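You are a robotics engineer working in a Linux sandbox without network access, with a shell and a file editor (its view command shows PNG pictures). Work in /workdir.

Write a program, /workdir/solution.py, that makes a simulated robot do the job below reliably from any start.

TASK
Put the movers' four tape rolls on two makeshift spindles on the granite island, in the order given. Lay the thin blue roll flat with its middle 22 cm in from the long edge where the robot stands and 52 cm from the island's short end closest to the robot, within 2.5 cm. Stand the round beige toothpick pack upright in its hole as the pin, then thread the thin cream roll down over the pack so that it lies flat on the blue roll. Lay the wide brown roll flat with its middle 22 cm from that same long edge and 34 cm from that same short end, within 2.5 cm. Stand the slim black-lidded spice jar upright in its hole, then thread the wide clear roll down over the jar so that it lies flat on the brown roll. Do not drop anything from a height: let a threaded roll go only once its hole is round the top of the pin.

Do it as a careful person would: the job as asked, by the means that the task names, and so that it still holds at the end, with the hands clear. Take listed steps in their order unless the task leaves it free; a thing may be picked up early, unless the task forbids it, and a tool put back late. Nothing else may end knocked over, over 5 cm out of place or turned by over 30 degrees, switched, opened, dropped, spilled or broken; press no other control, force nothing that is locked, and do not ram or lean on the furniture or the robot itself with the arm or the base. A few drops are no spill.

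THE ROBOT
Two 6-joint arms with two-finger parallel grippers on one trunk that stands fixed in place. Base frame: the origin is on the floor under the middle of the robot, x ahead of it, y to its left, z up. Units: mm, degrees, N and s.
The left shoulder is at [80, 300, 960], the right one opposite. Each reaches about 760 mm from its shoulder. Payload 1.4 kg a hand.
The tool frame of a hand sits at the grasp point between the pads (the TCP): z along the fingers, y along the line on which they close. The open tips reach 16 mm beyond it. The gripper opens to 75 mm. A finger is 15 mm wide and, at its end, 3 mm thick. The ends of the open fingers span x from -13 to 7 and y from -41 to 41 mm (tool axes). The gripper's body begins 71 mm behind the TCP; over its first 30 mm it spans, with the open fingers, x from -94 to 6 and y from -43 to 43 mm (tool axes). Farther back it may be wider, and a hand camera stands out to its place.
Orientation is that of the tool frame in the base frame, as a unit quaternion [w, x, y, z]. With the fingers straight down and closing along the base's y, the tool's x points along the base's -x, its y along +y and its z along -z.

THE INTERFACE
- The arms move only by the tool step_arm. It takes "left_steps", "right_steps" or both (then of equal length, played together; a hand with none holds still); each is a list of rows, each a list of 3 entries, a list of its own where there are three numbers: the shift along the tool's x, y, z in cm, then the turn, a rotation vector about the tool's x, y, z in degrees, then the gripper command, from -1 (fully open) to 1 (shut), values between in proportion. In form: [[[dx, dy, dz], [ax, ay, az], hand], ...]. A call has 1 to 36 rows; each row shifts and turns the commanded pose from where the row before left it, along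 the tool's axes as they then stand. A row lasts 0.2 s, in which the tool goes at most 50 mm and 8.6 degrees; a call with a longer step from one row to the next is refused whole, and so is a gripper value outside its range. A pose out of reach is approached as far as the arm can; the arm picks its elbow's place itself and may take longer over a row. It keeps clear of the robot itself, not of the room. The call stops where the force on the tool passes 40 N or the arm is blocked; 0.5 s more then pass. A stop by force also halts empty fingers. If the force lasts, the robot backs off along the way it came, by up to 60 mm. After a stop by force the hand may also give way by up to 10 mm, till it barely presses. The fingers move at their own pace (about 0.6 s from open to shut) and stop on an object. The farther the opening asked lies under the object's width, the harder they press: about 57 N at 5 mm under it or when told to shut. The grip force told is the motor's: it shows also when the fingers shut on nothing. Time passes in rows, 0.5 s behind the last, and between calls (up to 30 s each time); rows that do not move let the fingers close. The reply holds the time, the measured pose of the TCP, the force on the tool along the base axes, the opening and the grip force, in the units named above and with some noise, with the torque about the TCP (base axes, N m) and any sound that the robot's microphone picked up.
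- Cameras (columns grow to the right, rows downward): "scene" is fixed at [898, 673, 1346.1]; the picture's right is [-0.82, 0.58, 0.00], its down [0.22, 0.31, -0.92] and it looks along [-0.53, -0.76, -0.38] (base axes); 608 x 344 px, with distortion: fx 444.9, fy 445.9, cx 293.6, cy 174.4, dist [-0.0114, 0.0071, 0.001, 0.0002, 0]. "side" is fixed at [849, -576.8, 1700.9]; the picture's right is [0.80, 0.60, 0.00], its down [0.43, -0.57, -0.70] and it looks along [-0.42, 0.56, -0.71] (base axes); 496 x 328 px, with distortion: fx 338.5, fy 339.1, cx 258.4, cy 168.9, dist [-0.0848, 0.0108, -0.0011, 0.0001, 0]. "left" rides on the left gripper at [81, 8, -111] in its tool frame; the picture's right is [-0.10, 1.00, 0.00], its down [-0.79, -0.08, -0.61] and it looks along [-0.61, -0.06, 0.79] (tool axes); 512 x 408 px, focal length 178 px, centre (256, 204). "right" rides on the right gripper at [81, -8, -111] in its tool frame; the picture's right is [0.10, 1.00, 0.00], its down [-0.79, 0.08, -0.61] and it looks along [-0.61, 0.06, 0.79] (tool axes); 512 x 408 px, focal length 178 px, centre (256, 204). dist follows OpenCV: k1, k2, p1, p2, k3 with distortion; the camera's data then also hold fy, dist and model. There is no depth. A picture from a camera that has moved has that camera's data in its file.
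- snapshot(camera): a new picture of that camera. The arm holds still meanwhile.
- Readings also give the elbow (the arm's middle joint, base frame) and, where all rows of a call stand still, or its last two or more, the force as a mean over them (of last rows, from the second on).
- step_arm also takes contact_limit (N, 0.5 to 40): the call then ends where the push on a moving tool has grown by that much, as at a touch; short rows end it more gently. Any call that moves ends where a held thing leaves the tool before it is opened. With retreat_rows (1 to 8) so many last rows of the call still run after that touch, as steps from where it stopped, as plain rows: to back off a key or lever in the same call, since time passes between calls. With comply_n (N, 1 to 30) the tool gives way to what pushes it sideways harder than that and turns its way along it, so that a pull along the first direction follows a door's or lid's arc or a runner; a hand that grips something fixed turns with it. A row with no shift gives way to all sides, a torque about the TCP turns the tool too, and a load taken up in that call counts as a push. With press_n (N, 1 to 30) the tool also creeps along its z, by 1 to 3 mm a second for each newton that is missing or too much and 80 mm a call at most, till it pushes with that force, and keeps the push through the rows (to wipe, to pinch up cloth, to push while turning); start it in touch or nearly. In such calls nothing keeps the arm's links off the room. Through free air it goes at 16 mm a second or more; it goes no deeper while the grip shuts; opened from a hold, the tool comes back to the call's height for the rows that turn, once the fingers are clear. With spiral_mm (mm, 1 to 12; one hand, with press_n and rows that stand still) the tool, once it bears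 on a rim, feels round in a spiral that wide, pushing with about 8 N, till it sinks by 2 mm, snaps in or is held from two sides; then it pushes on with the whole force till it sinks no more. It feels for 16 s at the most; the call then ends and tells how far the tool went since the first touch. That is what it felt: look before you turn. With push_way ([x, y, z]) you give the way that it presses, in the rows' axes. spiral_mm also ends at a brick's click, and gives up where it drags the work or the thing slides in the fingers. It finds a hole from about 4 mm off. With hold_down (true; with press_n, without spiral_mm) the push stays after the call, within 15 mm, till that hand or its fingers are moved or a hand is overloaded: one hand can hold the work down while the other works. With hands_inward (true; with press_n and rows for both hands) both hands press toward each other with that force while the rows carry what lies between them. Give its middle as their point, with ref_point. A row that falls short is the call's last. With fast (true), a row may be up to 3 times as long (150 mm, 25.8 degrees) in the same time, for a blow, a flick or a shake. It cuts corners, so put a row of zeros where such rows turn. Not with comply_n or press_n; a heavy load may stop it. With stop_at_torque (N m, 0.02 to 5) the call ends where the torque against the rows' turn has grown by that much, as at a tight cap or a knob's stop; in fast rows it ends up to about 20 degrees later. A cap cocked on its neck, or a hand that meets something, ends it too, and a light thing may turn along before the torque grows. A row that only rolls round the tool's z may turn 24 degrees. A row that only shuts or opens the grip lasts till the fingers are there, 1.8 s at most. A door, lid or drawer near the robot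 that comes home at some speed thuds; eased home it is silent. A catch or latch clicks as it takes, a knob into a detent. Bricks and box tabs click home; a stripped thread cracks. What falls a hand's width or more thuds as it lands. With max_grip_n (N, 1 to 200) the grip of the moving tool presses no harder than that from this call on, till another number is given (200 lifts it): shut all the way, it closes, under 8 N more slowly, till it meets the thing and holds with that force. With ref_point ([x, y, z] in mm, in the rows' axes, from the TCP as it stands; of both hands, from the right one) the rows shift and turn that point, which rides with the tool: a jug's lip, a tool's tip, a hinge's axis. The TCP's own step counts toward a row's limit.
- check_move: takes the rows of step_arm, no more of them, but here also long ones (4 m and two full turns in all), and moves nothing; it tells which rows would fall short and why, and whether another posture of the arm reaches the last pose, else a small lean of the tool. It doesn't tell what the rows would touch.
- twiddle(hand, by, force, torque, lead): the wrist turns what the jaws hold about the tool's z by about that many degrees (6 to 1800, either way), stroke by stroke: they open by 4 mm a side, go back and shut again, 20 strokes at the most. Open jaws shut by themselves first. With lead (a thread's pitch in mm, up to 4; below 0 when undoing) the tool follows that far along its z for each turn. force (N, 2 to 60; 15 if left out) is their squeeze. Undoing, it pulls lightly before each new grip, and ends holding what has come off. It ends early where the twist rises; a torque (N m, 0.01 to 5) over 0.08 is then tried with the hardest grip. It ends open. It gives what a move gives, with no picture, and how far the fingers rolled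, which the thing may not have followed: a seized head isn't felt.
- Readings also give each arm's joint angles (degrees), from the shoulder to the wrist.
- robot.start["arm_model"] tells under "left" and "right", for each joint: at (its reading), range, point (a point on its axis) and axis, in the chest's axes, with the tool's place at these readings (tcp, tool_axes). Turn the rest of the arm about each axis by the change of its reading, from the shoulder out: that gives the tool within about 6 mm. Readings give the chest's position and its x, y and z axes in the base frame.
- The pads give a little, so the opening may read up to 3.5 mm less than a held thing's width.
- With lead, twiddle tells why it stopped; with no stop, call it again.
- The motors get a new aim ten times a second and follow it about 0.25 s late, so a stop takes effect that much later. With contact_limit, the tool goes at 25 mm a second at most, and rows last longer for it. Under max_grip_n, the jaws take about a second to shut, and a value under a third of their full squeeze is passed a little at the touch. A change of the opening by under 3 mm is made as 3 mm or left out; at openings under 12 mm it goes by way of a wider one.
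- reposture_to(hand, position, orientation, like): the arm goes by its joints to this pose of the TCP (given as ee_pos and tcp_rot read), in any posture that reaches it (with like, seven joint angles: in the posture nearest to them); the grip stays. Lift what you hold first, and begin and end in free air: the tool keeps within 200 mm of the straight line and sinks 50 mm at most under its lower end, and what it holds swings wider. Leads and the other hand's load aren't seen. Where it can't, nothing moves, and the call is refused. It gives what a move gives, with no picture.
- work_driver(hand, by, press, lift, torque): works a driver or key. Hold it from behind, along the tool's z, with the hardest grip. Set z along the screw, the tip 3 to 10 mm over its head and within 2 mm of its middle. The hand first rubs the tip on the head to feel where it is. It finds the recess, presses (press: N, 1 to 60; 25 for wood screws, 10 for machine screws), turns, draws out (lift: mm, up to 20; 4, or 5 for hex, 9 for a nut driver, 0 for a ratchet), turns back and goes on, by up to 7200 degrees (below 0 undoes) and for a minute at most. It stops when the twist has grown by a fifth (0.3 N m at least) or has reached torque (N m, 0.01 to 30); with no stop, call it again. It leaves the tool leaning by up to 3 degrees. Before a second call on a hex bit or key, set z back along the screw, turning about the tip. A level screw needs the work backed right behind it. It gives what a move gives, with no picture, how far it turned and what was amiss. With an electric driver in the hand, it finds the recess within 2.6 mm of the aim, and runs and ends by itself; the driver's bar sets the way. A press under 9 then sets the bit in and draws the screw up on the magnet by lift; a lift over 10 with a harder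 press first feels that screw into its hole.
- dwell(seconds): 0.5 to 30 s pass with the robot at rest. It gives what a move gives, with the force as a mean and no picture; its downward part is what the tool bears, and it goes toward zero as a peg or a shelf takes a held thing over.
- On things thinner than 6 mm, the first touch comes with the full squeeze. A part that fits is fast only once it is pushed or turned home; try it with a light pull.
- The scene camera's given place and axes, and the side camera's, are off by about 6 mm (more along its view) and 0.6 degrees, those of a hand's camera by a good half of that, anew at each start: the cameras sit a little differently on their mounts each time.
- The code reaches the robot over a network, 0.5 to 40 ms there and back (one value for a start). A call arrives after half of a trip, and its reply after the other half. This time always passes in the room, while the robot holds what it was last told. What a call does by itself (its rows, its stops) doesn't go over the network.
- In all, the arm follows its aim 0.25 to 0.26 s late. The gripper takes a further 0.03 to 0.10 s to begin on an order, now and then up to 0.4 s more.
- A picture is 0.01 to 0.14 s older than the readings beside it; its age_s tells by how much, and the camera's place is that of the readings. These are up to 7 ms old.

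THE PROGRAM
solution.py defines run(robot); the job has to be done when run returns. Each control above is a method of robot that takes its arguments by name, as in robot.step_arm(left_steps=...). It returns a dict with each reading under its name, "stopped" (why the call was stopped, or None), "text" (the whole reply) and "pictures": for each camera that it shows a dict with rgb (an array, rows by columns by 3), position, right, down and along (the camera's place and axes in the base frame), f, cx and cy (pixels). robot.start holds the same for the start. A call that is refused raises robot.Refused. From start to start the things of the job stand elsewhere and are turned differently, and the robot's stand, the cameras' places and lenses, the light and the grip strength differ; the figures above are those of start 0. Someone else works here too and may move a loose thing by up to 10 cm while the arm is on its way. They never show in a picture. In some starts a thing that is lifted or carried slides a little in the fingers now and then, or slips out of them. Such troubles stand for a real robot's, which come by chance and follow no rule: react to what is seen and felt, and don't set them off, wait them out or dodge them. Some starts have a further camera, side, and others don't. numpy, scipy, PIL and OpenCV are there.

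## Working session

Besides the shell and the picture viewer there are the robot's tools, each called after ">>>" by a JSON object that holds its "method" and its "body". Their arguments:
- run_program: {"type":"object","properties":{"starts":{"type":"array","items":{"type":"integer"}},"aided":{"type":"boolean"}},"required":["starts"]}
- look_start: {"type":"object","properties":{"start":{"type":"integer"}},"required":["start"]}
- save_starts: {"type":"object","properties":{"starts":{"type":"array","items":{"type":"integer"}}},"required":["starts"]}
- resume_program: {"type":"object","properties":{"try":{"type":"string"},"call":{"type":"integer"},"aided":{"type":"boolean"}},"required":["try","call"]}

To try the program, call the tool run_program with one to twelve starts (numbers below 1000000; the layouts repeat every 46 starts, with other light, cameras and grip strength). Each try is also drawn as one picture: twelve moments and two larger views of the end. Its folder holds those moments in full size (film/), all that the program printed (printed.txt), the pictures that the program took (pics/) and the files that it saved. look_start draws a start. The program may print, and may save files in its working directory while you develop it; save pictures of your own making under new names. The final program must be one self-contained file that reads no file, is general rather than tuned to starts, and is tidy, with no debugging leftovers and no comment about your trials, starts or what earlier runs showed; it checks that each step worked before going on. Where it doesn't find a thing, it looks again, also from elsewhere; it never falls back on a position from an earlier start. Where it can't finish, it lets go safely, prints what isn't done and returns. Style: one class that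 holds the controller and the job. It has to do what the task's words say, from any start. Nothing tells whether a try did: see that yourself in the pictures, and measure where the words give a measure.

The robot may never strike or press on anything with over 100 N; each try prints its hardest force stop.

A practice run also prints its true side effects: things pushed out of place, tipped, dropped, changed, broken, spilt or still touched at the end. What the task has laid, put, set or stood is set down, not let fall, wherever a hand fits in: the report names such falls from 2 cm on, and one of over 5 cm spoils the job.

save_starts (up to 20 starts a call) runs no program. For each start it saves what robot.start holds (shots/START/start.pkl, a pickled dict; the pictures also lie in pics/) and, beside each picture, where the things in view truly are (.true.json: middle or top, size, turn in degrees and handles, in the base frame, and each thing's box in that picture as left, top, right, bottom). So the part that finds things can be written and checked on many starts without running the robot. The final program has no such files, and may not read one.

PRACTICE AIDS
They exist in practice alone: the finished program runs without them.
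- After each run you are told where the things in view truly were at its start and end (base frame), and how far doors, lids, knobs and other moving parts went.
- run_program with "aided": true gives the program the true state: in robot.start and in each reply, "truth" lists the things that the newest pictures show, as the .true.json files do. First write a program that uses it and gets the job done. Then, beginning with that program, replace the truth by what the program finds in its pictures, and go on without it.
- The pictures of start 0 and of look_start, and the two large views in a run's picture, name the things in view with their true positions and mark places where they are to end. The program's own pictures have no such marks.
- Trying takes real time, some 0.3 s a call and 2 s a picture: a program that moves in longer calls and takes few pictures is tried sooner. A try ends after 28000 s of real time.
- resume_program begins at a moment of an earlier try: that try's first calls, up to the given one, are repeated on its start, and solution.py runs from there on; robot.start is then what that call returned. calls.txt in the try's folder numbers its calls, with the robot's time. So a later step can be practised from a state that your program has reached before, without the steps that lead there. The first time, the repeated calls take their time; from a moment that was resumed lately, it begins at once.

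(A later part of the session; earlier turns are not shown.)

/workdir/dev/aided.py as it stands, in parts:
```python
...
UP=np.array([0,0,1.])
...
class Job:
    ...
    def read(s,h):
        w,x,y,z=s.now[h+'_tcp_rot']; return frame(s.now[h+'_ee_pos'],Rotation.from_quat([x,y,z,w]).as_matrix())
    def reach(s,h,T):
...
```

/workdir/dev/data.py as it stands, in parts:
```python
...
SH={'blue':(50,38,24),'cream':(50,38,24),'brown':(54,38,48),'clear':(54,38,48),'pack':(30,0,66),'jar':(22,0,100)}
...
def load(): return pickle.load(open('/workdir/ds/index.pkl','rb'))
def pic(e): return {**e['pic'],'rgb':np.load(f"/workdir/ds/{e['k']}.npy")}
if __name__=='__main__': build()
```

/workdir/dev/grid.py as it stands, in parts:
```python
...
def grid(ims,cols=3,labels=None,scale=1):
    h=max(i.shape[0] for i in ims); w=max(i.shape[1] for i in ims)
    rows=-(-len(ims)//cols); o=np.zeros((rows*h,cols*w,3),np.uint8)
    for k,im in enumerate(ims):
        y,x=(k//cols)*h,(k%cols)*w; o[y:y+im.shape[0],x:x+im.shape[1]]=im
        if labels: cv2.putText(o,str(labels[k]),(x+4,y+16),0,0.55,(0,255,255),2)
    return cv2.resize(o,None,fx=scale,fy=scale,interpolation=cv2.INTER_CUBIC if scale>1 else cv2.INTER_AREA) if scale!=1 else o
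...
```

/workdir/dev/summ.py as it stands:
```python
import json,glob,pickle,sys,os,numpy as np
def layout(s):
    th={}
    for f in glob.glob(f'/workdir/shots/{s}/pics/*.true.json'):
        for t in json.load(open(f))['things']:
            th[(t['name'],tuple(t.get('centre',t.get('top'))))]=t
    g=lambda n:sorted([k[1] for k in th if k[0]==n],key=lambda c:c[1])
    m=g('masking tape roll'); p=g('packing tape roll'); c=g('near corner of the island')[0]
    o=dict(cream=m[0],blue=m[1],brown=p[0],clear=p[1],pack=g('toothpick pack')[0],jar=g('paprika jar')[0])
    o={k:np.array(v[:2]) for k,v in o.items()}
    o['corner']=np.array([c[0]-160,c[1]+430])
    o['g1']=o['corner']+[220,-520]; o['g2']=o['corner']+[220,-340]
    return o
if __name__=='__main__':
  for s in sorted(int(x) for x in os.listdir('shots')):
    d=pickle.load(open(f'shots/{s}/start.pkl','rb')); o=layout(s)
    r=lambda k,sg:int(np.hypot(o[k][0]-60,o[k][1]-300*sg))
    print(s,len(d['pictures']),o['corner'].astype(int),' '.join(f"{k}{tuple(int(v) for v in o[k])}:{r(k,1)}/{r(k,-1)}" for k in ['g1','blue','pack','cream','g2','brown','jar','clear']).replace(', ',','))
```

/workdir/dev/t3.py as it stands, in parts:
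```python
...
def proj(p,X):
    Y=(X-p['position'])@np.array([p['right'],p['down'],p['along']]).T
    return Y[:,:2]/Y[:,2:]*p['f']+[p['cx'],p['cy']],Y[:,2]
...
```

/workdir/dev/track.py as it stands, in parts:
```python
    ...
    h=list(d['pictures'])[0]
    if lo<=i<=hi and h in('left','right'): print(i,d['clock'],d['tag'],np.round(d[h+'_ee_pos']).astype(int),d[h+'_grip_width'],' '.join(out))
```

View /workdir/view/a.png

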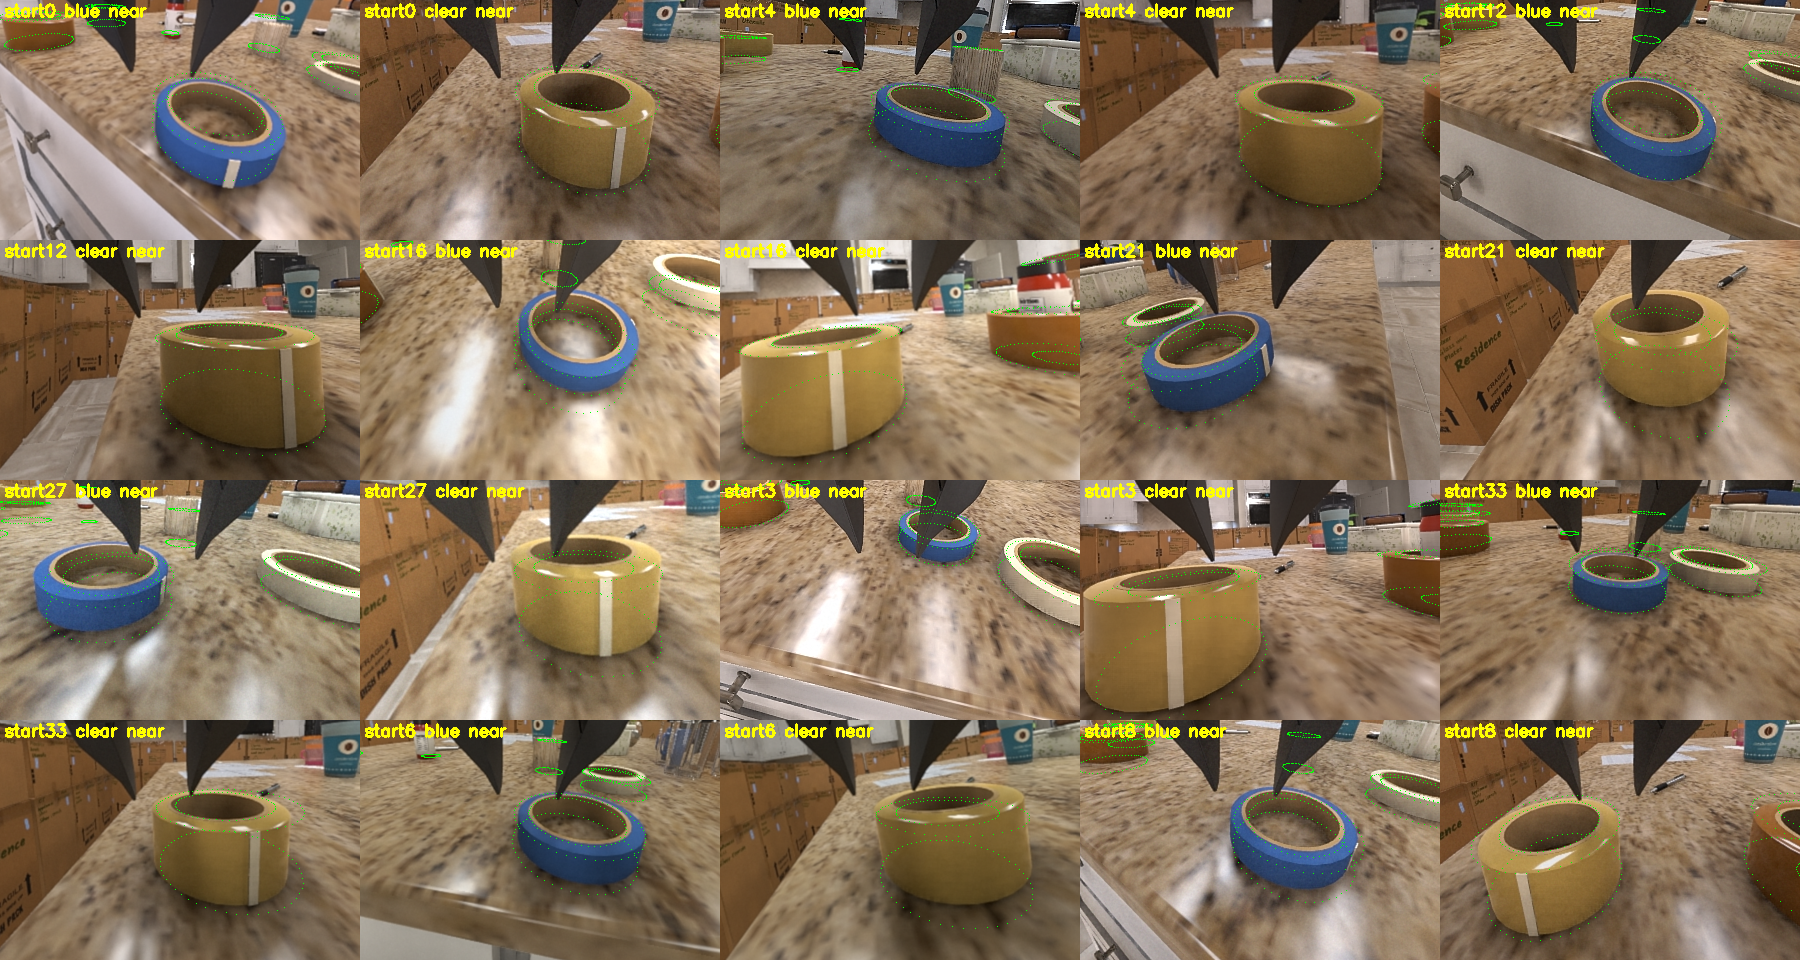

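```bash
cd /workdir/dev; cat > geo.py <<'E'
import numpy as np, cv2
from types import SimpleNamespace as Box
from scipy.spatial.transform import Rotation
from scipy.ndimage import map_coordinates
TOP=914.; UP=np.array([0,0,1.])
def turn(v): return Rotation.from_rotvec(v,degrees=True).as_matrix()
def quat(q): return Rotation.from_quat([q[1],q[2],q[3],q[0]]).as_matrix()
def unit(v): return v/np.linalg.norm(v,axis=-1,keepdims=True)
# solids: outer radius, hole, z0, z1 ; rings: radius, z
MODEL={
 'blue':Box(solids=[(50,38,0,24)],rings=[(50,0),(50,24),(41,24),(38,24),(41,0),(38,0)]),
 'brown':Box(solids=[(54,38,0,48)],rings=[(54,0),(54,48),(41,48),(38,48),(41,0),(38,0)]),
 'pack':Box(solids=[(29.5,0,0,66)],rings=[(29.5,0),(29.5,66)]),
 'jar':Box(solids=[(22,0,0,76),(19.5,0,86,100)],rings=[(22,0),(22,12),(22,72),(19.5,86),(19.5,100)])}
MODEL['cream']=MODEL['blue']; MODEL['clear']=MODEL['brown']
def camera(p):
    A=Rotation.from_matrix(np.array([p['right'],p['down'],p['along']]).T).as_matrix()
    return Box(origin=np.array(p['position'],float),axes=A,f=np.array([p['f'],p.get('fy',p['f'])]),c=np.array([p['cx'],p['cy']]),dist=np.array(p.get('dist',np.zeros(5))),size=np.array(p['rgb'].shape[1::-1]))
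def moved(cam,pivot,d):
    R=turn(d[3:]); return Box(**{**vars(cam),'origin':pivot+d[:3]+R@(cam.origin-pivot),'axes':R@cam.axes})
def project(cam,X):
    Y=(X-cam.origin)@cam.axes; z=np.maximum(Y[...,2:],1e-3); n=np.clip(Y[...,:2]/z,-3,3)
    if cam.dist.any():
        k1,k2,p1,p2,k3=cam.dist; x,y=n[...,0],n[...,1]; r=np.minimum(x*x+y*y,1.5); g=1+r*(k1+r*(k2+r*k3))
        n=np.stack([x*g+2*p1*x*y+p2*(r+2*x*x),y*g+p1*(r+2*y*y)+2*p2*x*y],-1)
    return np.where(Y[...,2:]>5,n*cam.f+cam.c,-999.)
def hidden(eye,X,solids):
    d=X-eye; out=np.zeros(len(X),bool); a=(d[:,:2]**2).sum(1)+1e-9; b=d[:,:2]@eye[:2]; c=eye[:2]@eye[:2]
    dz=np.where(abs(d[:,2])<1e-6,1e-6,d[:,2])
    def span(r):
        q=np.sqrt(np.maximum(b*b-a*(c-r*r),0)); return (-b-q)/a,(-b+q)/a
    for R,h,z0,z1 in solids:
        t=np.sort(np.stack([(z0+.3-eye[2])/dz,(z1-.3-eye[2])/dz]),0); o0,o1=span(R-.3)
        lo=np.maximum(np.maximum(t[0],o0),0); hi=np.minimum(np.minimum(t[1],o1),1); hit=hi>lo
        if h:
            i0,i1=span(h+.3); hit&=(lo<i0)|(hi>i1)
        out|=hit
    return out
def contour(name,T,cam,spacing=4):
    m=MODEL[name]; eye=(cam.origin-T[:3,3])@T[:3,:3]; px=cam.f[0]/max(np.linalg.norm(eye),40); P=[];D=[];K=[]
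    a0=np.arctan2(eye[1],eye[0]); dist=np.hypot(eye[0],eye[1])
    for k,(r,z) in enumerate(m.rings):
        n=int(np.clip(2*np.pi*r*px/spacing,20,72)); a=a0+(np.arange(n)+.5)*2*np.pi/n
        P.append(np.c_[r*np.cos(a),r*np.sin(a),np.full(n,z)]); D.append(np.c_[-np.sin(a),np.cos(a),0*a]); K+=[k]*n
    for k,(r,_,z0,z1) in enumerate(m.solids):
        if dist>r*1.05:
            n=int(np.clip((z1-z0)*px/spacing,2,20)); z=z0+(z1-z0)*(np.arange(n)+.5)/n
            for s in (1,-1):
                a=a0+s*np.arccos(r/dist); P.append(np.c_[np.full(n,r*np.cos(a)),np.full(n,r*np.sin(a)),z]); D.append(np.tile([0,0,1.*s],(n,1))); K+=[10+k]*n
    P,D,K=np.vstack(P),np.vstack(D),np.array(K)
    return P@T[:3,:3].T+T[:3,3],D@T[:3,:3].T,K
def visible(cam,X,poses):
    ok=np.ones(len(X),bool)
    for n,T in poses.items():
        ok&=~hidden((cam.origin-T[:3,3])@T[:3,:3],(X-T[:3,3])@T[:3,:3],MODEL[n].solids)
    uv=project(cam,X); return ok&(uv>3).all(1)&(uv<cam.size-4).all(1)
def logcol(rgb):
    g=np.log(rgb.astype(np.float32)+12); r,gr,b=g[...,0],g[...,1],g[...,2]
    return np.dstack([(r+2*gr+b)/4,r-gr,gr-b])
def edges(F):
    F=cv2.GaussianBlur(F,(0,0),.7)*np.float32([1,3,2]); gx=cv2.Sobel(F,-1,1,0)/8; gy=cv2.Sobel(F,-1,0,1)/8
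    xx,yy,xy=(gx*gx).sum(2),(gy*gy).sum(2),(gx*gy).sum(2); out=[]
    for a in np.arange(8)*np.pi/8:
        c,s=np.float32(np.cos(a)),np.float32(np.sin(a)); n=xx*c*c+yy*s*s+2*xy*c*s
        e=np.maximum(np.sqrt(np.maximum(n,0))-1.0*np.sqrt(np.maximum(xx+yy-n,0)),0); out.append(e/(e+.06))
    return np.array(out)
def frame(p,R=np.eye(3)):
    T=np.eye(4); T[:3,:3]=R; T[:3,3]=p; return T
def gripmask(cam,rgb,T,w):
    m=np.zeros(rgb.shape[:2],np.uint8)
    for s in (1,-1):
        P=np.array([(x,s*(w/2+y),z) for x,y,z in [(9,-3,20),(9,6,20),(-14,-3,20),(-14,6,20),(10,-3,-75),(10,33,-75),(10,31,-50),(-70,-3,-75),(-70,33,-75)]])
        cv2.fillConvexPoly(m,cv2.convexHull(project(cam,P@T[:3,:3].T+T[:3,3]).astype(np.int32)),1)
    f=rgb.astype(np.int16); dark=(f.max(2)<95)&(f.max(2)-f.min(2)<22)
    m&=dark; m[285:,130:390]=1
    return cv2.dilate(cv2.morphologyEx(m,cv2.MORPH_OPEN,np.ones((2,2),np.uint8)),np.ones((5,5),np.uint8))>0
E
cat > label.py <<'E'
from geo import *; from data import load,pic,SH; import pickle,sys
from multiprocessing import Pool
cv2.setNumThreads(1)
def label(e):
    p=pic(e); cam0=camera(p); hand=e['cam'] in('left','right'); rng=np.random.default_rng(0)
    F=logcol(p['rgb']); E=edges(F); st=e['state']
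    if hand:
        T=frame(st[e['cam']+'_ee_pos'],quat(st[e['cam']+'_tcp_rot'])); pivot=T[:3,3]; mask=gripmask(cam0,p['rgb'],T,st[e['cam']+'_grip_width']); sig=np.array([4,4,5,3,3,2.5])
    else: pivot=cam0.origin; mask=np.zeros(F.shape[:2],bool); sig=np.array([5,5,5,.5,.5,.5])
    E[:,mask]=.25
    poses={n:frame(c) for n,c in e['where'].items()}; use=[n for n in poses if e['tilt'][n]==0 and n!=e['held']]
    def pts(cam,d):
        X,D,K,N=[],[],[],[]
        for n in use:
            x,t,k=contour(n,poses[n],cam); ok=visible(cam,x,poses)&~((k==5)|((k==2)&(n in('brown','clear'))))
            X.append(x[ok]);D.append(t[ok]);K.append(k[ok]);N+=[n]*ok.sum()
        X,D,K=np.vstack(X),np.vstack(D),np.concatenate(K); uv=project(cam,X); t=project(cam,X+D*.1)-uv; t=unit(t+1e-9); nrm=np.c_[t[:,1],-t[:,0]]
        J=np.stack([(project(moved(cam0,pivot,d+.01*np.eye(6)[i]),X)-uv)*100 for i in range(6)],-1)
        return X,K,np.array(N),uv,nrm,J
    d=np.zeros(6); C=np.diag(sig**2)*1.5
    for it,bl in enumerate((4,4,3,3,2,2,1.5,1,1)):
        X,K,N,uv,nrm,J=pts(moved(cam0,pivot,d),d)
        if len(X)<40: return None
        M=np.array([cv2.GaussianBlur(x,(0,0),bl) for x in E]); ch=np.round(np.arctan2(nrm[:,1],nrm[:,0])/np.pi*8).astype(int)%8
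        S=rng.multivariate_normal(np.zeros(6),C,1500); q=uv+np.einsum('nik,sk->sni',J,S)
        q=np.clip(np.round(q),0,cam0.size-1).astype(int); sc=M[ch,q[...,1],q[...,0]].mean(1)-.002*(((d+S)/sig)**2).sum(1)
        top=S[np.argsort(-sc)[:40]]; d=d+top.mean(0); C=np.cov(top.T)*1.5+np.diag(sig**2)*1e-4
    G=F*np.float32([1,3,2])
    for W in (4,3,2,2,2):
        X,K,N,uv,nrm,J=pts(moved(cam0,pivot,d),d)
        if len(X)<40: return None
        s=np.arange(-W-1,W+1.01,.5); tg=np.c_[-nrm[:,1],nrm[:,0]]
        q=uv[:,None,None]+s[None,:,None,None]*nrm[:,None,None]+np.array([-1.5,0,1.5])[None,None,:,None]*tg[:,None,None]
        pr=cv2.remap(G,q.reshape(len(X),-1,2).astype(np.float32),None,cv2.INTER_LINEAR).reshape(len(X),len(s),3,3).mean(2)
        g=np.linalg.norm(pr[:,4:]-pr[:,:-4],axis=2)/2; ss=s[2:-2]; k=np.clip((g*np.exp(-.5*(ss/W)**2)).argmax(1),1,len(ss)-2); i=np.arange(len(X))
        a,b,c=g[i,k-1],g[i,k],g[i,k+1]; r=ss[k]+.5*np.clip(.5*(a-c)/np.minimum(a-2*b+c,-1e-6),-1,1)
        ui=np.round(uv).astype(int); w=b/(b+.05)*(b>=np.maximum(a,c))*~mask[ui[:,1],ui[:,0]]
        A=np.einsum('ni,nik->nk',nrm,J); x=np.zeros(6)
        for _ in range(4):
            ww=w/(1+((r-A@x)/.7)**2)**2*.5
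            H=A.T@(A*ww[:,None])+np.diag(1/sig**2); x=np.linalg.solve(H,A.T@(ww*r)-d/sig**2)
        d=d+x
    res=r-A@x
    return dict(d=d,pivot=pivot,sd=np.sqrt(np.diag(np.linalg.inv(H))),fit=float(np.mean((abs(res)<.8)&(w>.3))),res=res,K=K,N=N,w=w,nrm=nrm,uv=uv)
if __name__=='__main__':
    D=load()
    with Pool(2) as P: L=P.map(label,D,8)
    pickle.dump(L,open('../ds/labels.pkl','wb'))
E
export OMP_NUM_THREADS=1 OPENBLAS_NUM_THREADS=1; time python3 label.py; cat > t4.py <<'E'
from data import *; import sys
D=load(); L=pickle.load(open('../ds/labels.pkl','rb')); np.set_printoptions(precision=1,suppress=True,linewidth=200)
for e,l in zip(D,L):
    if l and e['run'] in sys.argv[1:] and e['cam'] in('left','right') and any(k in e['tag'] for k in('survey','far','near','aligned','done')):
        print(f"{e['cam'][0]} {e['tag']:14s}",l['d'],l['sd'][[2,4]],round(l['fit'],2))
E
python3 t4.py 007_start6 007_start21
```

```text
r survey         [ 0.4 -3.1  1.6 -0.9 -3.5 -1.1] [2.  0.4] 0.42
l survey         [-3.   0.2 -4.2  3.4  3.3 -5.2] [1.3 0.3] 0.41
l blue far       [  7.4   7.9 -10.2   6.6  -2.7  -2.6] [0.9 0.2] 0.56
l blue near      [  5.6   7.5 -11.4   5.9  -2.6  -3. ] [0.4 0.1] 0.48
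l blue aligned   [ -1.7   1.  -13.    6.6   0.   -2.2] [1.8 0.6] 0.54
l blue done      [ 3.4  6.3 -9.5  7.1 -0.1 -2.7] [0.4 0.2] 0.46
r pack far       [-3.7  1.4 11.7  1.7 -2.9 -0.9] [0.3 0.2] 0.6
r pack near      [-2.1  0.7 10.4  1.7 -2.7 -0.7] [0.3 0.2] 0.53
r pack aligned   [-2.1 -3.2 -6.5  2.6 -2.  -1.1] [0.9 0.3] 0.33
r pack done      [-3.5  2.2 -0.3  1.3 -0.5 -0.2] [0.7 0.2] 0.5
r cream far      [-5.7  3.8 10.1  1.7 -3.9 -0.5] [0.4 0.2] 0.58
r cream near     [-3.3  1.4 10.   1.3 -3.8 -1.4] [0.2 0.2] 0.46
r cream aligned  [-2.5  4.1  8.7  2.6 -2.6  0.3] [0.5 0.2] 0.44
r cream done     [-3.4  5.1 11.1  2.3 -2.  -0.1] [0.5 0.2] 0.53
l brown far      [-1.1  5.8 -3.5  5.2  2.2 -5.7] [0.9 0.3] 0.42
l brown near     [-0.7  6.1 -5.4  5.1  2.  -5.4] [0.4 0.2] 0.41
l brown aligned  [-2.5 -2.2 -7.   5.   2.7 -4.8] [0.3 0.3] 0.44
l brown done     [-2.7 -1.  -7.1  4.9  2.5 -4.9] [0.4 0.3] 0.42
l jar far        [ -0.5  -0.2 -11.9   5.9   3.3  -3.2] [0.2 0.2] 0.52
l jar near       [  0.2  -2.  -13.    5.9   2.6  -2.7] [0.2 0.2] 0.61
l jar aligned    [  0.7   2.8 -11.1   6.5   2.4  -2.7] [0.3 0.3] 0.48
l jar done       [  1.3   2.9 -10.    6.6   2.5  -2.4] [0.5 0.3] 0.5
l clear far      [-4.5 -6.1 -9.9  4.1  4.5 -2.8] [1.  0.5] 0.65
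l clear near     [ -5.1  -4.6 -10.5   4.    4.6  -1.9] [0.4 0.3] 0.72
l clear aligned  [-3.8  3.4 -7.9  6.   2.6 -3.3] [1.  0.4] 0.57
l clear done     [-2.9  0.9 -7.3  6.   3.3 -3. ] [0.6 0.3] 0.6
r survey         [-1.9  2.7  4.1  2.   0.6 -2.3] [1.7 0.3] 0.46
l survey         [-1.8  0.9 -0.6  4.1  1.9 -4.1] [2.  0.3] 0.34
r blue far       [-3.4  2.   1.5  1.7  0.7 -2. ] [0.6 0.2] 0.46
r blue near      [-2.6  1.2  0.7  1.7  0.7 -2.4] [0.4 0.1] 0.42
r blue aligned   [-2.  -3.6 -0.8  1.2  1.9 -1.6] [0.3 0.2] 0.48
r blue done      [-2.8 -0.3 -0.1  1.   1.6 -2.4] [0.3 0.2] 0.41
r pack far       [-4.2  3.5  0.   2.2  1.2 -1.9] [0.2 0.2] 0.48
r pack near      [-2.1  2.4  0.2  2.3  2.1 -1.5] [0.2 0.1] 0.46
r pack aligned   [-5.  -0.6 -0.7  1.5  1.9 -2. ] [0.4 0.2] 0.4
r pack done      [-2.8  0.5 -0.2  1.7  2.  -1.7] [0.3 0.2] 0.45
r cream far      [-3.8  3.6  0.1  2.4 -0.  -1.9] [0.4 0.3] 0.47
r cream near     [-3.6  4.4  1.4  2.2  0.5 -2.4] [0.2 0.3] 0.53
r cream aligned  [-4.4  1.7 -1.1  1.3  1.6 -2. ] [0.3 0.2] 0.4
r cream done     [-5.5  1.3 -0.3  1.3  1.7 -2.5] [0.4 0.2] 0.49
l brown far      [ 1.1  1.3  0.7  5.4 -0.5 -2.9] [0.8 0.3] 0.36
l brown near     [ 0.4 -1.4 -4.5  5.4 -0.8 -3.1] [0.2 0.1] 0.44
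l brown aligned  [ 1.1 -2.9 -5.9  5.5 -1.4 -2.6] [0.3 0.3] 0.5
l brown done     [-1.  -1.1 -4.9  5.4 -1.3 -2.9] [0.3 0.2] 0.46
l jar far        [ 2.5 -6.1 -5.6  4.6 -2.1  1.1] [0.4 0.2] 0.5
l jar near       [ 3.8  0.5 -3.2 -1.3 -2.9 -0.3] [0.3 0.2] 0.43
l jar aligned    [-0.3 -3.5 -6.   5.6 -1.4  0.8] [0.3 0.3] 0.4
l jar done       [ 2.  -2.9 -3.1  5.8 -0.2  1.1] [0.4 0.3] 0.49
l clear far      [-3.5 -4.4 -2.3  6.   1.9 -0.1] [0.8 0.4] 0.57
l clear near     [-2.8 -2.9 -6.5  5.3  0.6 -0.7] [0.3 0.3] 0.66
l clear aligned  [-3.  -3.5 -3.7  6.3 -1.  -1.3] [0.7 0.5] 0.44
l clear done     [-2.4 -1.4 -2.8  6.1 -0.4 -1.1] [0.5 0.3] 0.53
real	2m11.408s
user	4m12.582s
sys	0m5.357s
```

```bash
cd /workdir/dev; cat > t5.py <<'E'
from data import *; from geo import *; from grid import grid
D=load(); L=pickle.load(open('../ds/labels.pkl','rb')); ims=[];lab=[]
for run,tag in [('007_start21','cream near'),('007_start27','brown near'),('007_start27','pack at'),('007_start27','jar at'),('007_start8','pack far'),('007_start8','jar near'),('007_start33','clear near'),('007_start16','blue near')]:
    e,l=[(e,l) for e,l in zip(D,L) if e['run']==run and e['tag']==tag][0]; n=tag.split()[0]
    p=pic(e); cam=moved(camera(p),l['pivot'],l['d']); X,_,K=contour(n,frame(e['where'][n]),cam); X=X[visible(cam,X,{n:frame(e['where'][n])})]
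    uv=project(cam,X); c=((uv.max(0)+uv.min(0))/2).astype(int); r=int((uv.max(0)-uv.min(0)).max()/2+8); s=450/(2*r)
    M=np.array([[-s,0,225+s*c[0]],[0,-s,225+s*c[1]]]); im=cv2.warpAffine(p['rgb'][:,:,::-1],M,(450,450),flags=cv2.INTER_CUBIC)
    for q in uv@M[:,:2].T+M[:,2]: cv2.circle(im,tuple(np.round(q).astype(int)),1,(0,255,0),-1)
    ims.append(im); lab.append(tag)
cv2.imwrite('../view/a.png',grid(ims,4,lab))
E
python3 t5.py
```

```text
(no output)
```

View /workdir/view/a.png

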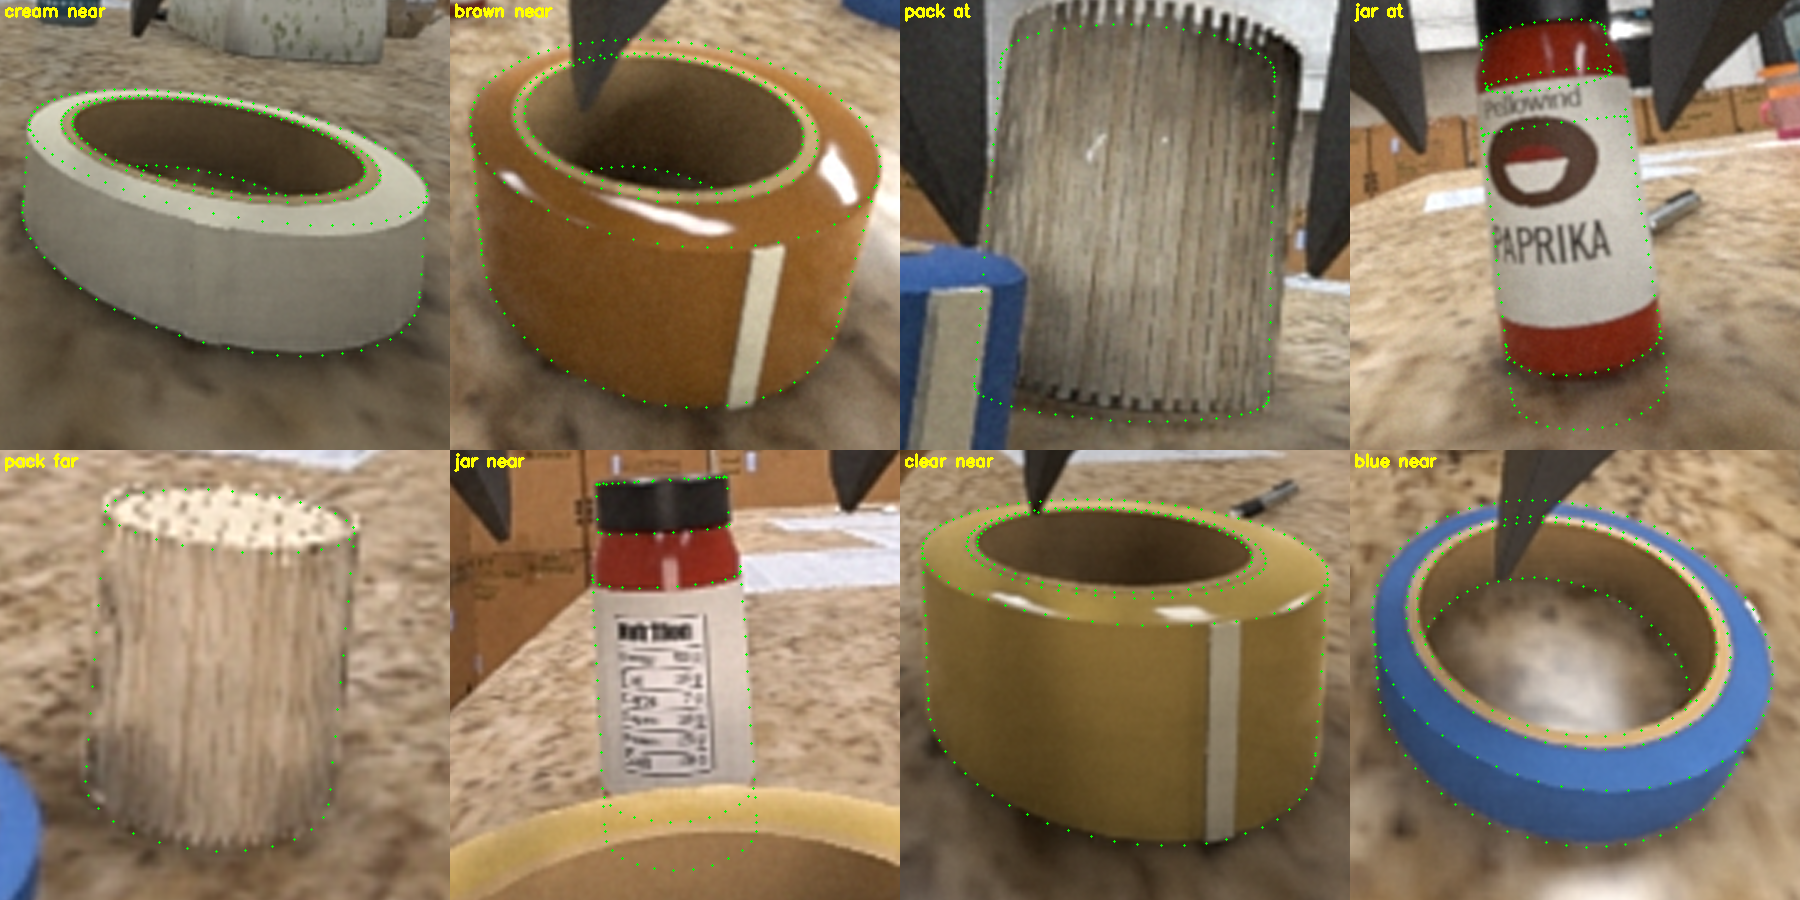

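```bash
cd /workdir; ls; ls dev; wc -l dev/*.py; cat dev/aided.py
```

```text
dev
ds
pics
runs
shots
solution.py
start0
view
__pycache__
aided.py
data.py
geo.py
grid.py
kin.py
label.py
mont.py
plan0.py
showlog.py
summ.py
t1.py
t2.py
t3.py
t4.py
t5.py
track.py
  199 dev/aided.py
   29 dev/data.py
   76 dev/geo.py
   12 dev/grid.py
   71 dev/kin.py
   48 dev/label.py
   11 dev/mont.py
   21 dev/plan0.py
    9 dev/showlog.py
   18 dev/summ.py
   10 dev/t1.py
    9 dev/t2.py
   16 dev/t3.py
    5 dev/t4.py
   10 dev/t5.py
   13 dev/track.py
  557 total
import numpy as np, pickle, itertools
from types import SimpleNamespace as Box
from scipy.spatial.transform import Rotation
TOP=914.
SHAPES={'blue':(50,38,24),'cream':(50,38,24),'brown':(54,38,48),'clear':(54,38,48),'pack':(30,0,66),'jar':(22,0,100)}
UP=np.array([0,0,1.])
def frame(p,R=np.eye(3)):
    T=np.eye(4); T[:3,:3]=R; T[:3,3]=p; return T
def shifted(T,d):
    T=T.copy(); T[...,:3,3]+=d; return T
def turn(v): return Rotation.from_rotvec(v,degrees=True).as_matrix()
def tool_axes(h,t): return turn([0,0,h])@turn([0,180-t,0])
def between(A,B,step=20,ang=5):
    v=Rotation.from_matrix(A[:3,:3].T@B[:3,:3]).as_rotvec(degrees=True); d=B[:3,3]-A[:3,3]
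    n=max(1,int(np.ceil(max(np.linalg.norm(d)/step,np.linalg.norm(v)/ang)-1e-9)))
    s=np.arange(1,n+1)[:,None]/n; T=np.tile(np.eye(4),(n,1,1))
    T[:,:3,:3]=A[:3,:3]@turn(s*v); T[:,:3,3]=A[:3,3]+s*d
    return T
class Job:
    def __init__(s,robot):
        s.robot=robot; s.now=robot.start; s.log=[]
        s.arms={h:s.geometry(robot.start['arm_model'][h],np.array(robot.start['chest position'])) for h in ('left','right')}
        s.aim={h:s.read(h) for h in s.arms}; s.jaw={h:75. for h in s.arms}; s.held={h:None for h in s.arms}
        s.where={}; s.tag='start'; s.keep(robot.start)
    def keep(s,r):
        d={k:v for k,v in {**s.now,**r}.items() if k!='pictures'}; d['pictures']={c:dict(p) for c,p in r.get('pictures',{}).items()}
        d['tag']=s.tag; d['where']={k:v.copy() for k,v in s.where.items()}; d['held']=dict(s.held); d['aim']=dict(s.aim); s.log.append(d)
    def geometry(s,m,chest):
        P=np.array(m['point'])+chest; A=np.array(m['axis']); u=np.cross(A[1],UP)
        C=P[6]+A[6]*((P[5]-P[6])@A[6])
        flat=[complex((p-P[0])@u,p[2]) for p in (P[1],P[3],P[4],C)]
        J=[1,3,4]
        return Box(base=P[0,:2],shoulder=flat[0],links=np.diff(flat),wrist=np.array(m['tool_axes'])@(C-chest-m['tcp']),at=np.array(m['at'])[J],range=np.array(m['range'])[J])
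    def read(s,h):
        w,x,y,z=s.now[h+'_tcp_rot']; return frame(s.now[h+'_ee_pos'],Rotation.from_quat([x,y,z,w]).as_matrix())
    def reach(s,h,T):
        a=s.arms[h]; C=T[...,:3,3]+T[...,:3,:3]@a.wrist; d=C[...,:2]-a.base; r=np.linalg.norm(d,axis=-1); u=d/r[...,None]
        flat=lambda v:(v[...,:2]*u).sum(-1)+1j*v[...,2]
        e=flat(T[...,:3,2]); side=np.degrees(np.arccos(np.minimum(abs(e),1))); e=e/abs(e)
        L=abs(a.links); w=r+1j*C[...,2]-L[2]*e-a.shoulder; D=np.minimum(abs(w),L[0]+L[1]-1e-6)
        upper=w/abs(w)*np.exp(1j*np.arccos(np.clip((L[0]**2+D*D-L[1]**2)/(2*L[0]*D),-1,1)))
        fore=w/abs(w)*D-L[0]*upper
        q=a.at-np.diff(np.degrees(np.angle(np.stack([upper,fore,e],-1)/a.links)),prepend=0)
        roll=np.degrees(abs(np.arctan2((flat(T[...,:3,1])/e).imag,-(flat(T[...,:3,0])/e).imag)))
        free=np.minimum(np.minimum(q-a.range[:,0],a.range[:,1]-q).min(-1),np.minimum(85-side,115-roll))
        return np.minimum(L[0]+L[1]-abs(w),3*free)
    def spheres(s,h,jaw):
        sg=1 if h=='left' else -1
        f=[(-1,2,11,6),(-3,3,-2,10),(-8,6,-20,15),(-16,12,-40,22),(-16,14,-62,24),(-55,10,-62,24)]
        return np.array([(x,k*(jaw/2+y),z,r) for x,y,z,r in f for k in (1,-1)]+[(x,y,-88,30) for x in (-20,-68) for y in (-22,22)]
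            +[(-44,0,-130,35),(-44,0,-170,42),(-44,0,-240,45),(20,4*sg,-122,10),(45,6*sg,-122,10),(65,7*sg,-122,10),(88,8*sg,-120,17)],float)
    def clearance(s,T,sph,skip=(),table=True):
        P=np.einsum('...ij,kj->...ki',T[...,:3,:3],sph[:,:3])+T[...,None,:3,3]
        best=np.full(T.shape[:-2],1e3)
        for n,c in s.where.items():
            if n in skip: continue
            R,_,H=SHAPES[n]; dr=np.linalg.norm(P[...,:2]-c[:2],axis=-1)-R; dz=P[...,2]-c[2]-H
            d=np.hypot(np.maximum(dr,0),np.maximum(dz,0))+np.minimum(np.maximum(dr,dz),0)-sph[:,3]
            best=np.minimum(best,d.min(-1))
        if table: best=np.minimum(best,(P[...,2]-sph[:,3]-TOP+6).min(-1))
        return best
    def load(s,name,G):
        R,_,H=SHAPES[name]; a=np.linspace(0,2*np.pi,12,endpoint=False)
        P=np.array([(np.cos(t)*(R-8),np.sin(t)*(R-8),z,1) for t in a for z in (10,H-10)])@np.linalg.inv(G).T
        P[:,3]=10; return P
    def grasp(s,name,heading,tilt,side):
        R,hole,H=SHAPES[name]; A=tool_axes(0,tilt)
        if hole:
            depth=15 if H<30 else 18
            tip=np.array([depth*np.tan(np.radians(tilt))*0.35,side*((R+hole)/2-1.5),H-depth])
            p=tip-A@[3,0,16]
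        else: p=np.array([0,0,H-(14 if name=='pack' else 12)])
        return frame([0,0,0],turn([0,0,heading]))@frame(p,A)
    def radial(s,h,p):
        d=p[:2]-s.arms[h].base; return np.degrees(np.arctan2(d[1],d[0]))
    def plan(s,name,goal,rise,host):
        R,hole,H=SHAPES[name]; best=None; c=s.where[name]; jaw=46 if hole else 75
        for h in s.arms:
            for side in ((1,-1) if hole else (0,)):
                for tilt in range(20,96,3):
                    ends=[]
                    for at,ups,skip,w in ((c,(0,35) if hole else (0,8),(name,),jaw),(goal,(0,rise),(name,)+host,22 if hole else 2*R+10)):
                        offs=np.arange(-50,51,10.); hd=s.radial(h,at)+offs
                        G=np.array([shifted(s.grasp(name,x,tilt,side),at) for x in hd]); T=np.stack([shifted(G,u*UP) for u in ups])
                        re=s.reach(h,T).min(0); cl=s.clearance(T,s.spheres(h,w),skip).min(0)
                        cost=abs(offs)*.05+np.maximum(20-re,0)**2*.05+np.maximum(25-cl,0)**2*.04+1e3*(re<1)+1e3*(cl<3)
                        k=np.argmin(cost); ends.append((cost[k],hd[k],re[k],cl[k]))
                    cost=ends[0][0]+ends[1][0]+tilt*.2+np.maximum(tilt-50,0)**2*.02*bool(hole)
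                    if best is None or cost<best.cost: best=Box(cost=cost,hand=h,side=side,tilt=tilt,pick=ends[0][1],put=ends[1][1],ends=np.round(ends,1).tolist(),jaw=jaw)
        return best
    def route(s,h,B,skip=()):
        A=s.aim[h]; sph=s.spheres(h,s.jaw[h])
        if s.held[h]: sph=np.vstack([sph,s.load(*s.held[h])]); skip=tuple(skip)+(s.held[h][0],)
        def lifts(T):
            d=T[:2,3]-s.arms[h].base; u=np.append(d/np.linalg.norm(d),0)
            return [T]+[shifted(T,z*UP-b*u) for z,b in ((30,0),(60,0),(100,0),(30,30),(60,40),(100,60),(60,90),(110,110),(150,150))]
        best=(1e9,None)
        need=np.minimum(25,s.clearance(np.array([A,B]),sph,skip,False))
        for a,b in itertools.product(lifts(A),lifts(B)):
            T=np.concatenate([between(A,a),between(a,b),between(b,B)])
            da=np.linalg.norm(T[:,:3,3]-A[:3,3],axis=1); db=np.linalg.norm(T[:,:3,3]-B[:3,3],axis=1)
            want=np.minimum(30,np.minimum(need[0]+.4*da,need[1]+.4*db))
            cost=len(T)+3*np.maximum(want-s.clearance(T,sph,skip),0).max()+50*np.maximum(1-s.reach(h,T),0).max()
            if cost<best[0]: best=(cost,[a,b,B],len(T))
        if best[0]-best[2]>15: print('  tight route',best[0]-best[2])
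        return best[1]
    def move(s,h,poses,step=30,rest=0,**kw):
        rows=[]; A=s.aim[h]; g=1-2*s.jaw[h]/75
        for B in poses:
            for T in between(A,B,step,7):
                D=np.linalg.inv(A)@T; rows.append([(D[:3,3]/10).tolist(),Rotation.from_matrix(D[:3,:3]).as_rotvec(degrees=True).tolist(),g]); A=T
        rows+=[[[0,0,0],[0,0,0],g]]*rest
        for i in range(0,len(rows),36):
            s.now=s.robot.step_arm(**{h+'_steps':rows[i:i+36]},**kw)
            short=[k for k in s.now if 'out of reach' in k]
            if s.now['stopped'] or short:
                print('  STOP',s.now['stopped'],[s.now[k] for k in short]); s.aim[h]=s.read(h); s.keep(s.now); return False
        s.aim[h]=A; s.keep(s.now); return True
    def settle(s,h,T,step=12,tol=1.5):
        s.move(h,[T],step)
        for i in range(4):
            e=T[:3,3]-s.read(h)[:3,3]
            if abs(e).max()<tol: break
            A=shifted(s.aim[h],e*np.array([1,1,.8]))
            if s.reach(h,A)<0 or np.linalg.norm(A[:3,3]-T[:3,3])>18: break
            s.move(h,[A],step)
        print('  settle',s.tag,i,(T[:3,3]-s.read(h)[:3,3]).round(1),'cmd',(s.aim[h]-T)[:3,3].round(1),'F',s.now[h+'_ft_force'],'w',s.now[h+'_grip_width'])
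    def grip(s,h,w,**kw):
        s.jaw[h]=w; s.move(h,[s.aim[h]],rest=3,**kw); print('  grip',s.now[h+'_grip_width'],s.now[h+'_finger_force'])
    def look(s,cam,tag=None):
        if tag: s.tag=tag
        r=s.robot.snapshot(camera=cam); s.keep(r); s.truth(r)
    def truth(s,r):
        for t in r['truth']:
            c=np.array(t.get('centre',[0,0,0.]))
            cand={'masking tape roll':['cream','blue'],'packing tape roll':['brown','clear'],'toothpick pack':['pack'],'paprika jar':['jar']}.get(t['name'])
            if t['name'].startswith('near corner'): s.corner=np.array(t['top'])+[-160,430,0]
            if not cand: continue
            if all(k in s.where for k in cand):
                def guess(k):
                    for h in s.arms:
                        if s.held[h] and s.held[h][0]==k: return (s.read(h)@np.linalg.inv(s.held[h][1]))[:3,3]
                    return s.where[k]
                n=min(cand,key=lambda k:np.linalg.norm(guess(k)+[0,0,SHAPES[k][2]/2]-c))
            else:
                same=sorted([x['centre'][1] for x in r['truth'] if x['name']==t['name']]); n=cand[same.index(c[1])]
            s.where[n]=c-[0,0,SHAPES[n][2]/2]; s.tilts=getattr(s,'tilts',{}); s.tilts[n]=t['tilt']
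    def park(s,h):
        sg=1 if h=='left' else -1
        s.move(h,s.route(h,frame([330,sg*400,1080],tool_axes(-sg*15,25))))
    def carry(s,name,goal,rise,host,drop=0):
        R,hole,H=SHAPES[name]
        p=s.plan(name,goal,rise,host); print(name,p); h=p.hand
        for o in s.arms:
            if o!=h and s.aim[o][0,3]>340: s.park(o)
        fwd=turn([0,0,p.pick])[:,0]
        G=lambda: shifted(s.grasp(name,p.pick,p.tilt,p.side),s.where[name])
        s.jaw[h]=p.jaw
        s.move(h,s.route(h,shifted(G(),[0,0,75]-50*fwd if hole else [0,0,70]-110*fwd))); s.look(h,name+' far')
        s.settle(h,shifted(G(),[0,0,35] if hole else [0,0,15]-55*fwd),25); s.look(h,name+' near')
        s.settle(h,G()); s.look(h,name+' at')
        s.grip(h,0,max_grip_n=30 if name=='pack' else 200); s.look(h,name+' shut')
        s.held[h]=(name,shifted(s.read(h),-s.where[name]))
        s.move(h,[shifted(s.aim[h],[0,0,35]-fwd*(0 if hole else 30))],12); s.look(h,name+' lifted')
        rel=s.read(h)[:3,:3].T@(s.where[name]-s.read(h)[:3,3]); print('  in hand',rel.round(1),'expected',np.linalg.inv(s.held[h][1])[:3,3].round(1),'tilt',s.tilts[name],'w',s.now[h+'_grip_width'])
        A=tool_axes(p.put,p.tilt)
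        if host: goal=np.append(s.where[host[-1]][:2],goal[2])
        def P(z):
            rel=s.read(h)[:3,:3].T@(s.where[name]-s.read(h)[:3,3])
            bias=p.side*turn([0,0,p.put])[:,1]*(3 if host else 0)
            return frame(goal+z*UP+bias-A@rel,A)
        s.move(h,s.route(h,P(rise+8)),20); s.look(h,name+' over')
        s.settle(h,P(rise)); s.look(h,name+' aligned'); s.look('scene'); print('  over',(s.where[name]-goal).round(1),s.tilts[name])
        s.settle(h,P(drop)); s.look(h,name+' down'); print('  down',(s.where[name]-goal).round(1),s.tilts[name])
        w=s.now[h+'_grip_width']
        s.grip(h,min(75,w+(7 if hole and host else 14))); s.held[h]=None; s.look(h,name+' open'); print('  open',(s.where[name]-goal).round(1),s.tilts[name])
        s.move(h,[shifted(s.aim[h],[0,0,35]-(0 if hole else 35)*turn([0,0,p.put])[:,0])],12); 
        s.move(h,[shifted(s.aim[h],[0,0,25]-50*turn([0,0,p.put])[:,0])],20); s.look(h,name+' done'); print('  done',(s.where[name]-goal).round(1),s.tilts[name])
    def run(s):
        s.truth(s.robot.start)
        for h in s.arms:
            T=s.aim[h]
            if T[2,3]<1000: s.move(h,[shifted(T,[0,0,1020-T[2,3]])])
            s.park(h)
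        for c in s.robot.start['pictures']: s.look(c,'survey')
        g1=s.corner+[220,-520,0]; g2=s.corner+[220,-340,0]
        s.carry('blue',g1,20,())
        s.carry('pack',g1,24+14,('blue',))
        s.carry('cream',g1+24*UP,42+12,('blue','pack'),drop=17)
        s.carry('brown',g2,20,())
        s.carry('jar',g2,48+14,('brown',))
        s.carry('clear',g2+48*UP,52+12,('brown','jar'))
        for h in s.arms: s.park(h)
        for c in s.robot.start['pictures']: s.look(c,'end')
def run(robot):
    import sys; sys.stdout=open('notes.txt','w',buffering=1)
    j=Job(robot)
    try: j.run()
    finally: pickle.dump(j.log,open('log.pkl','wb'))
```

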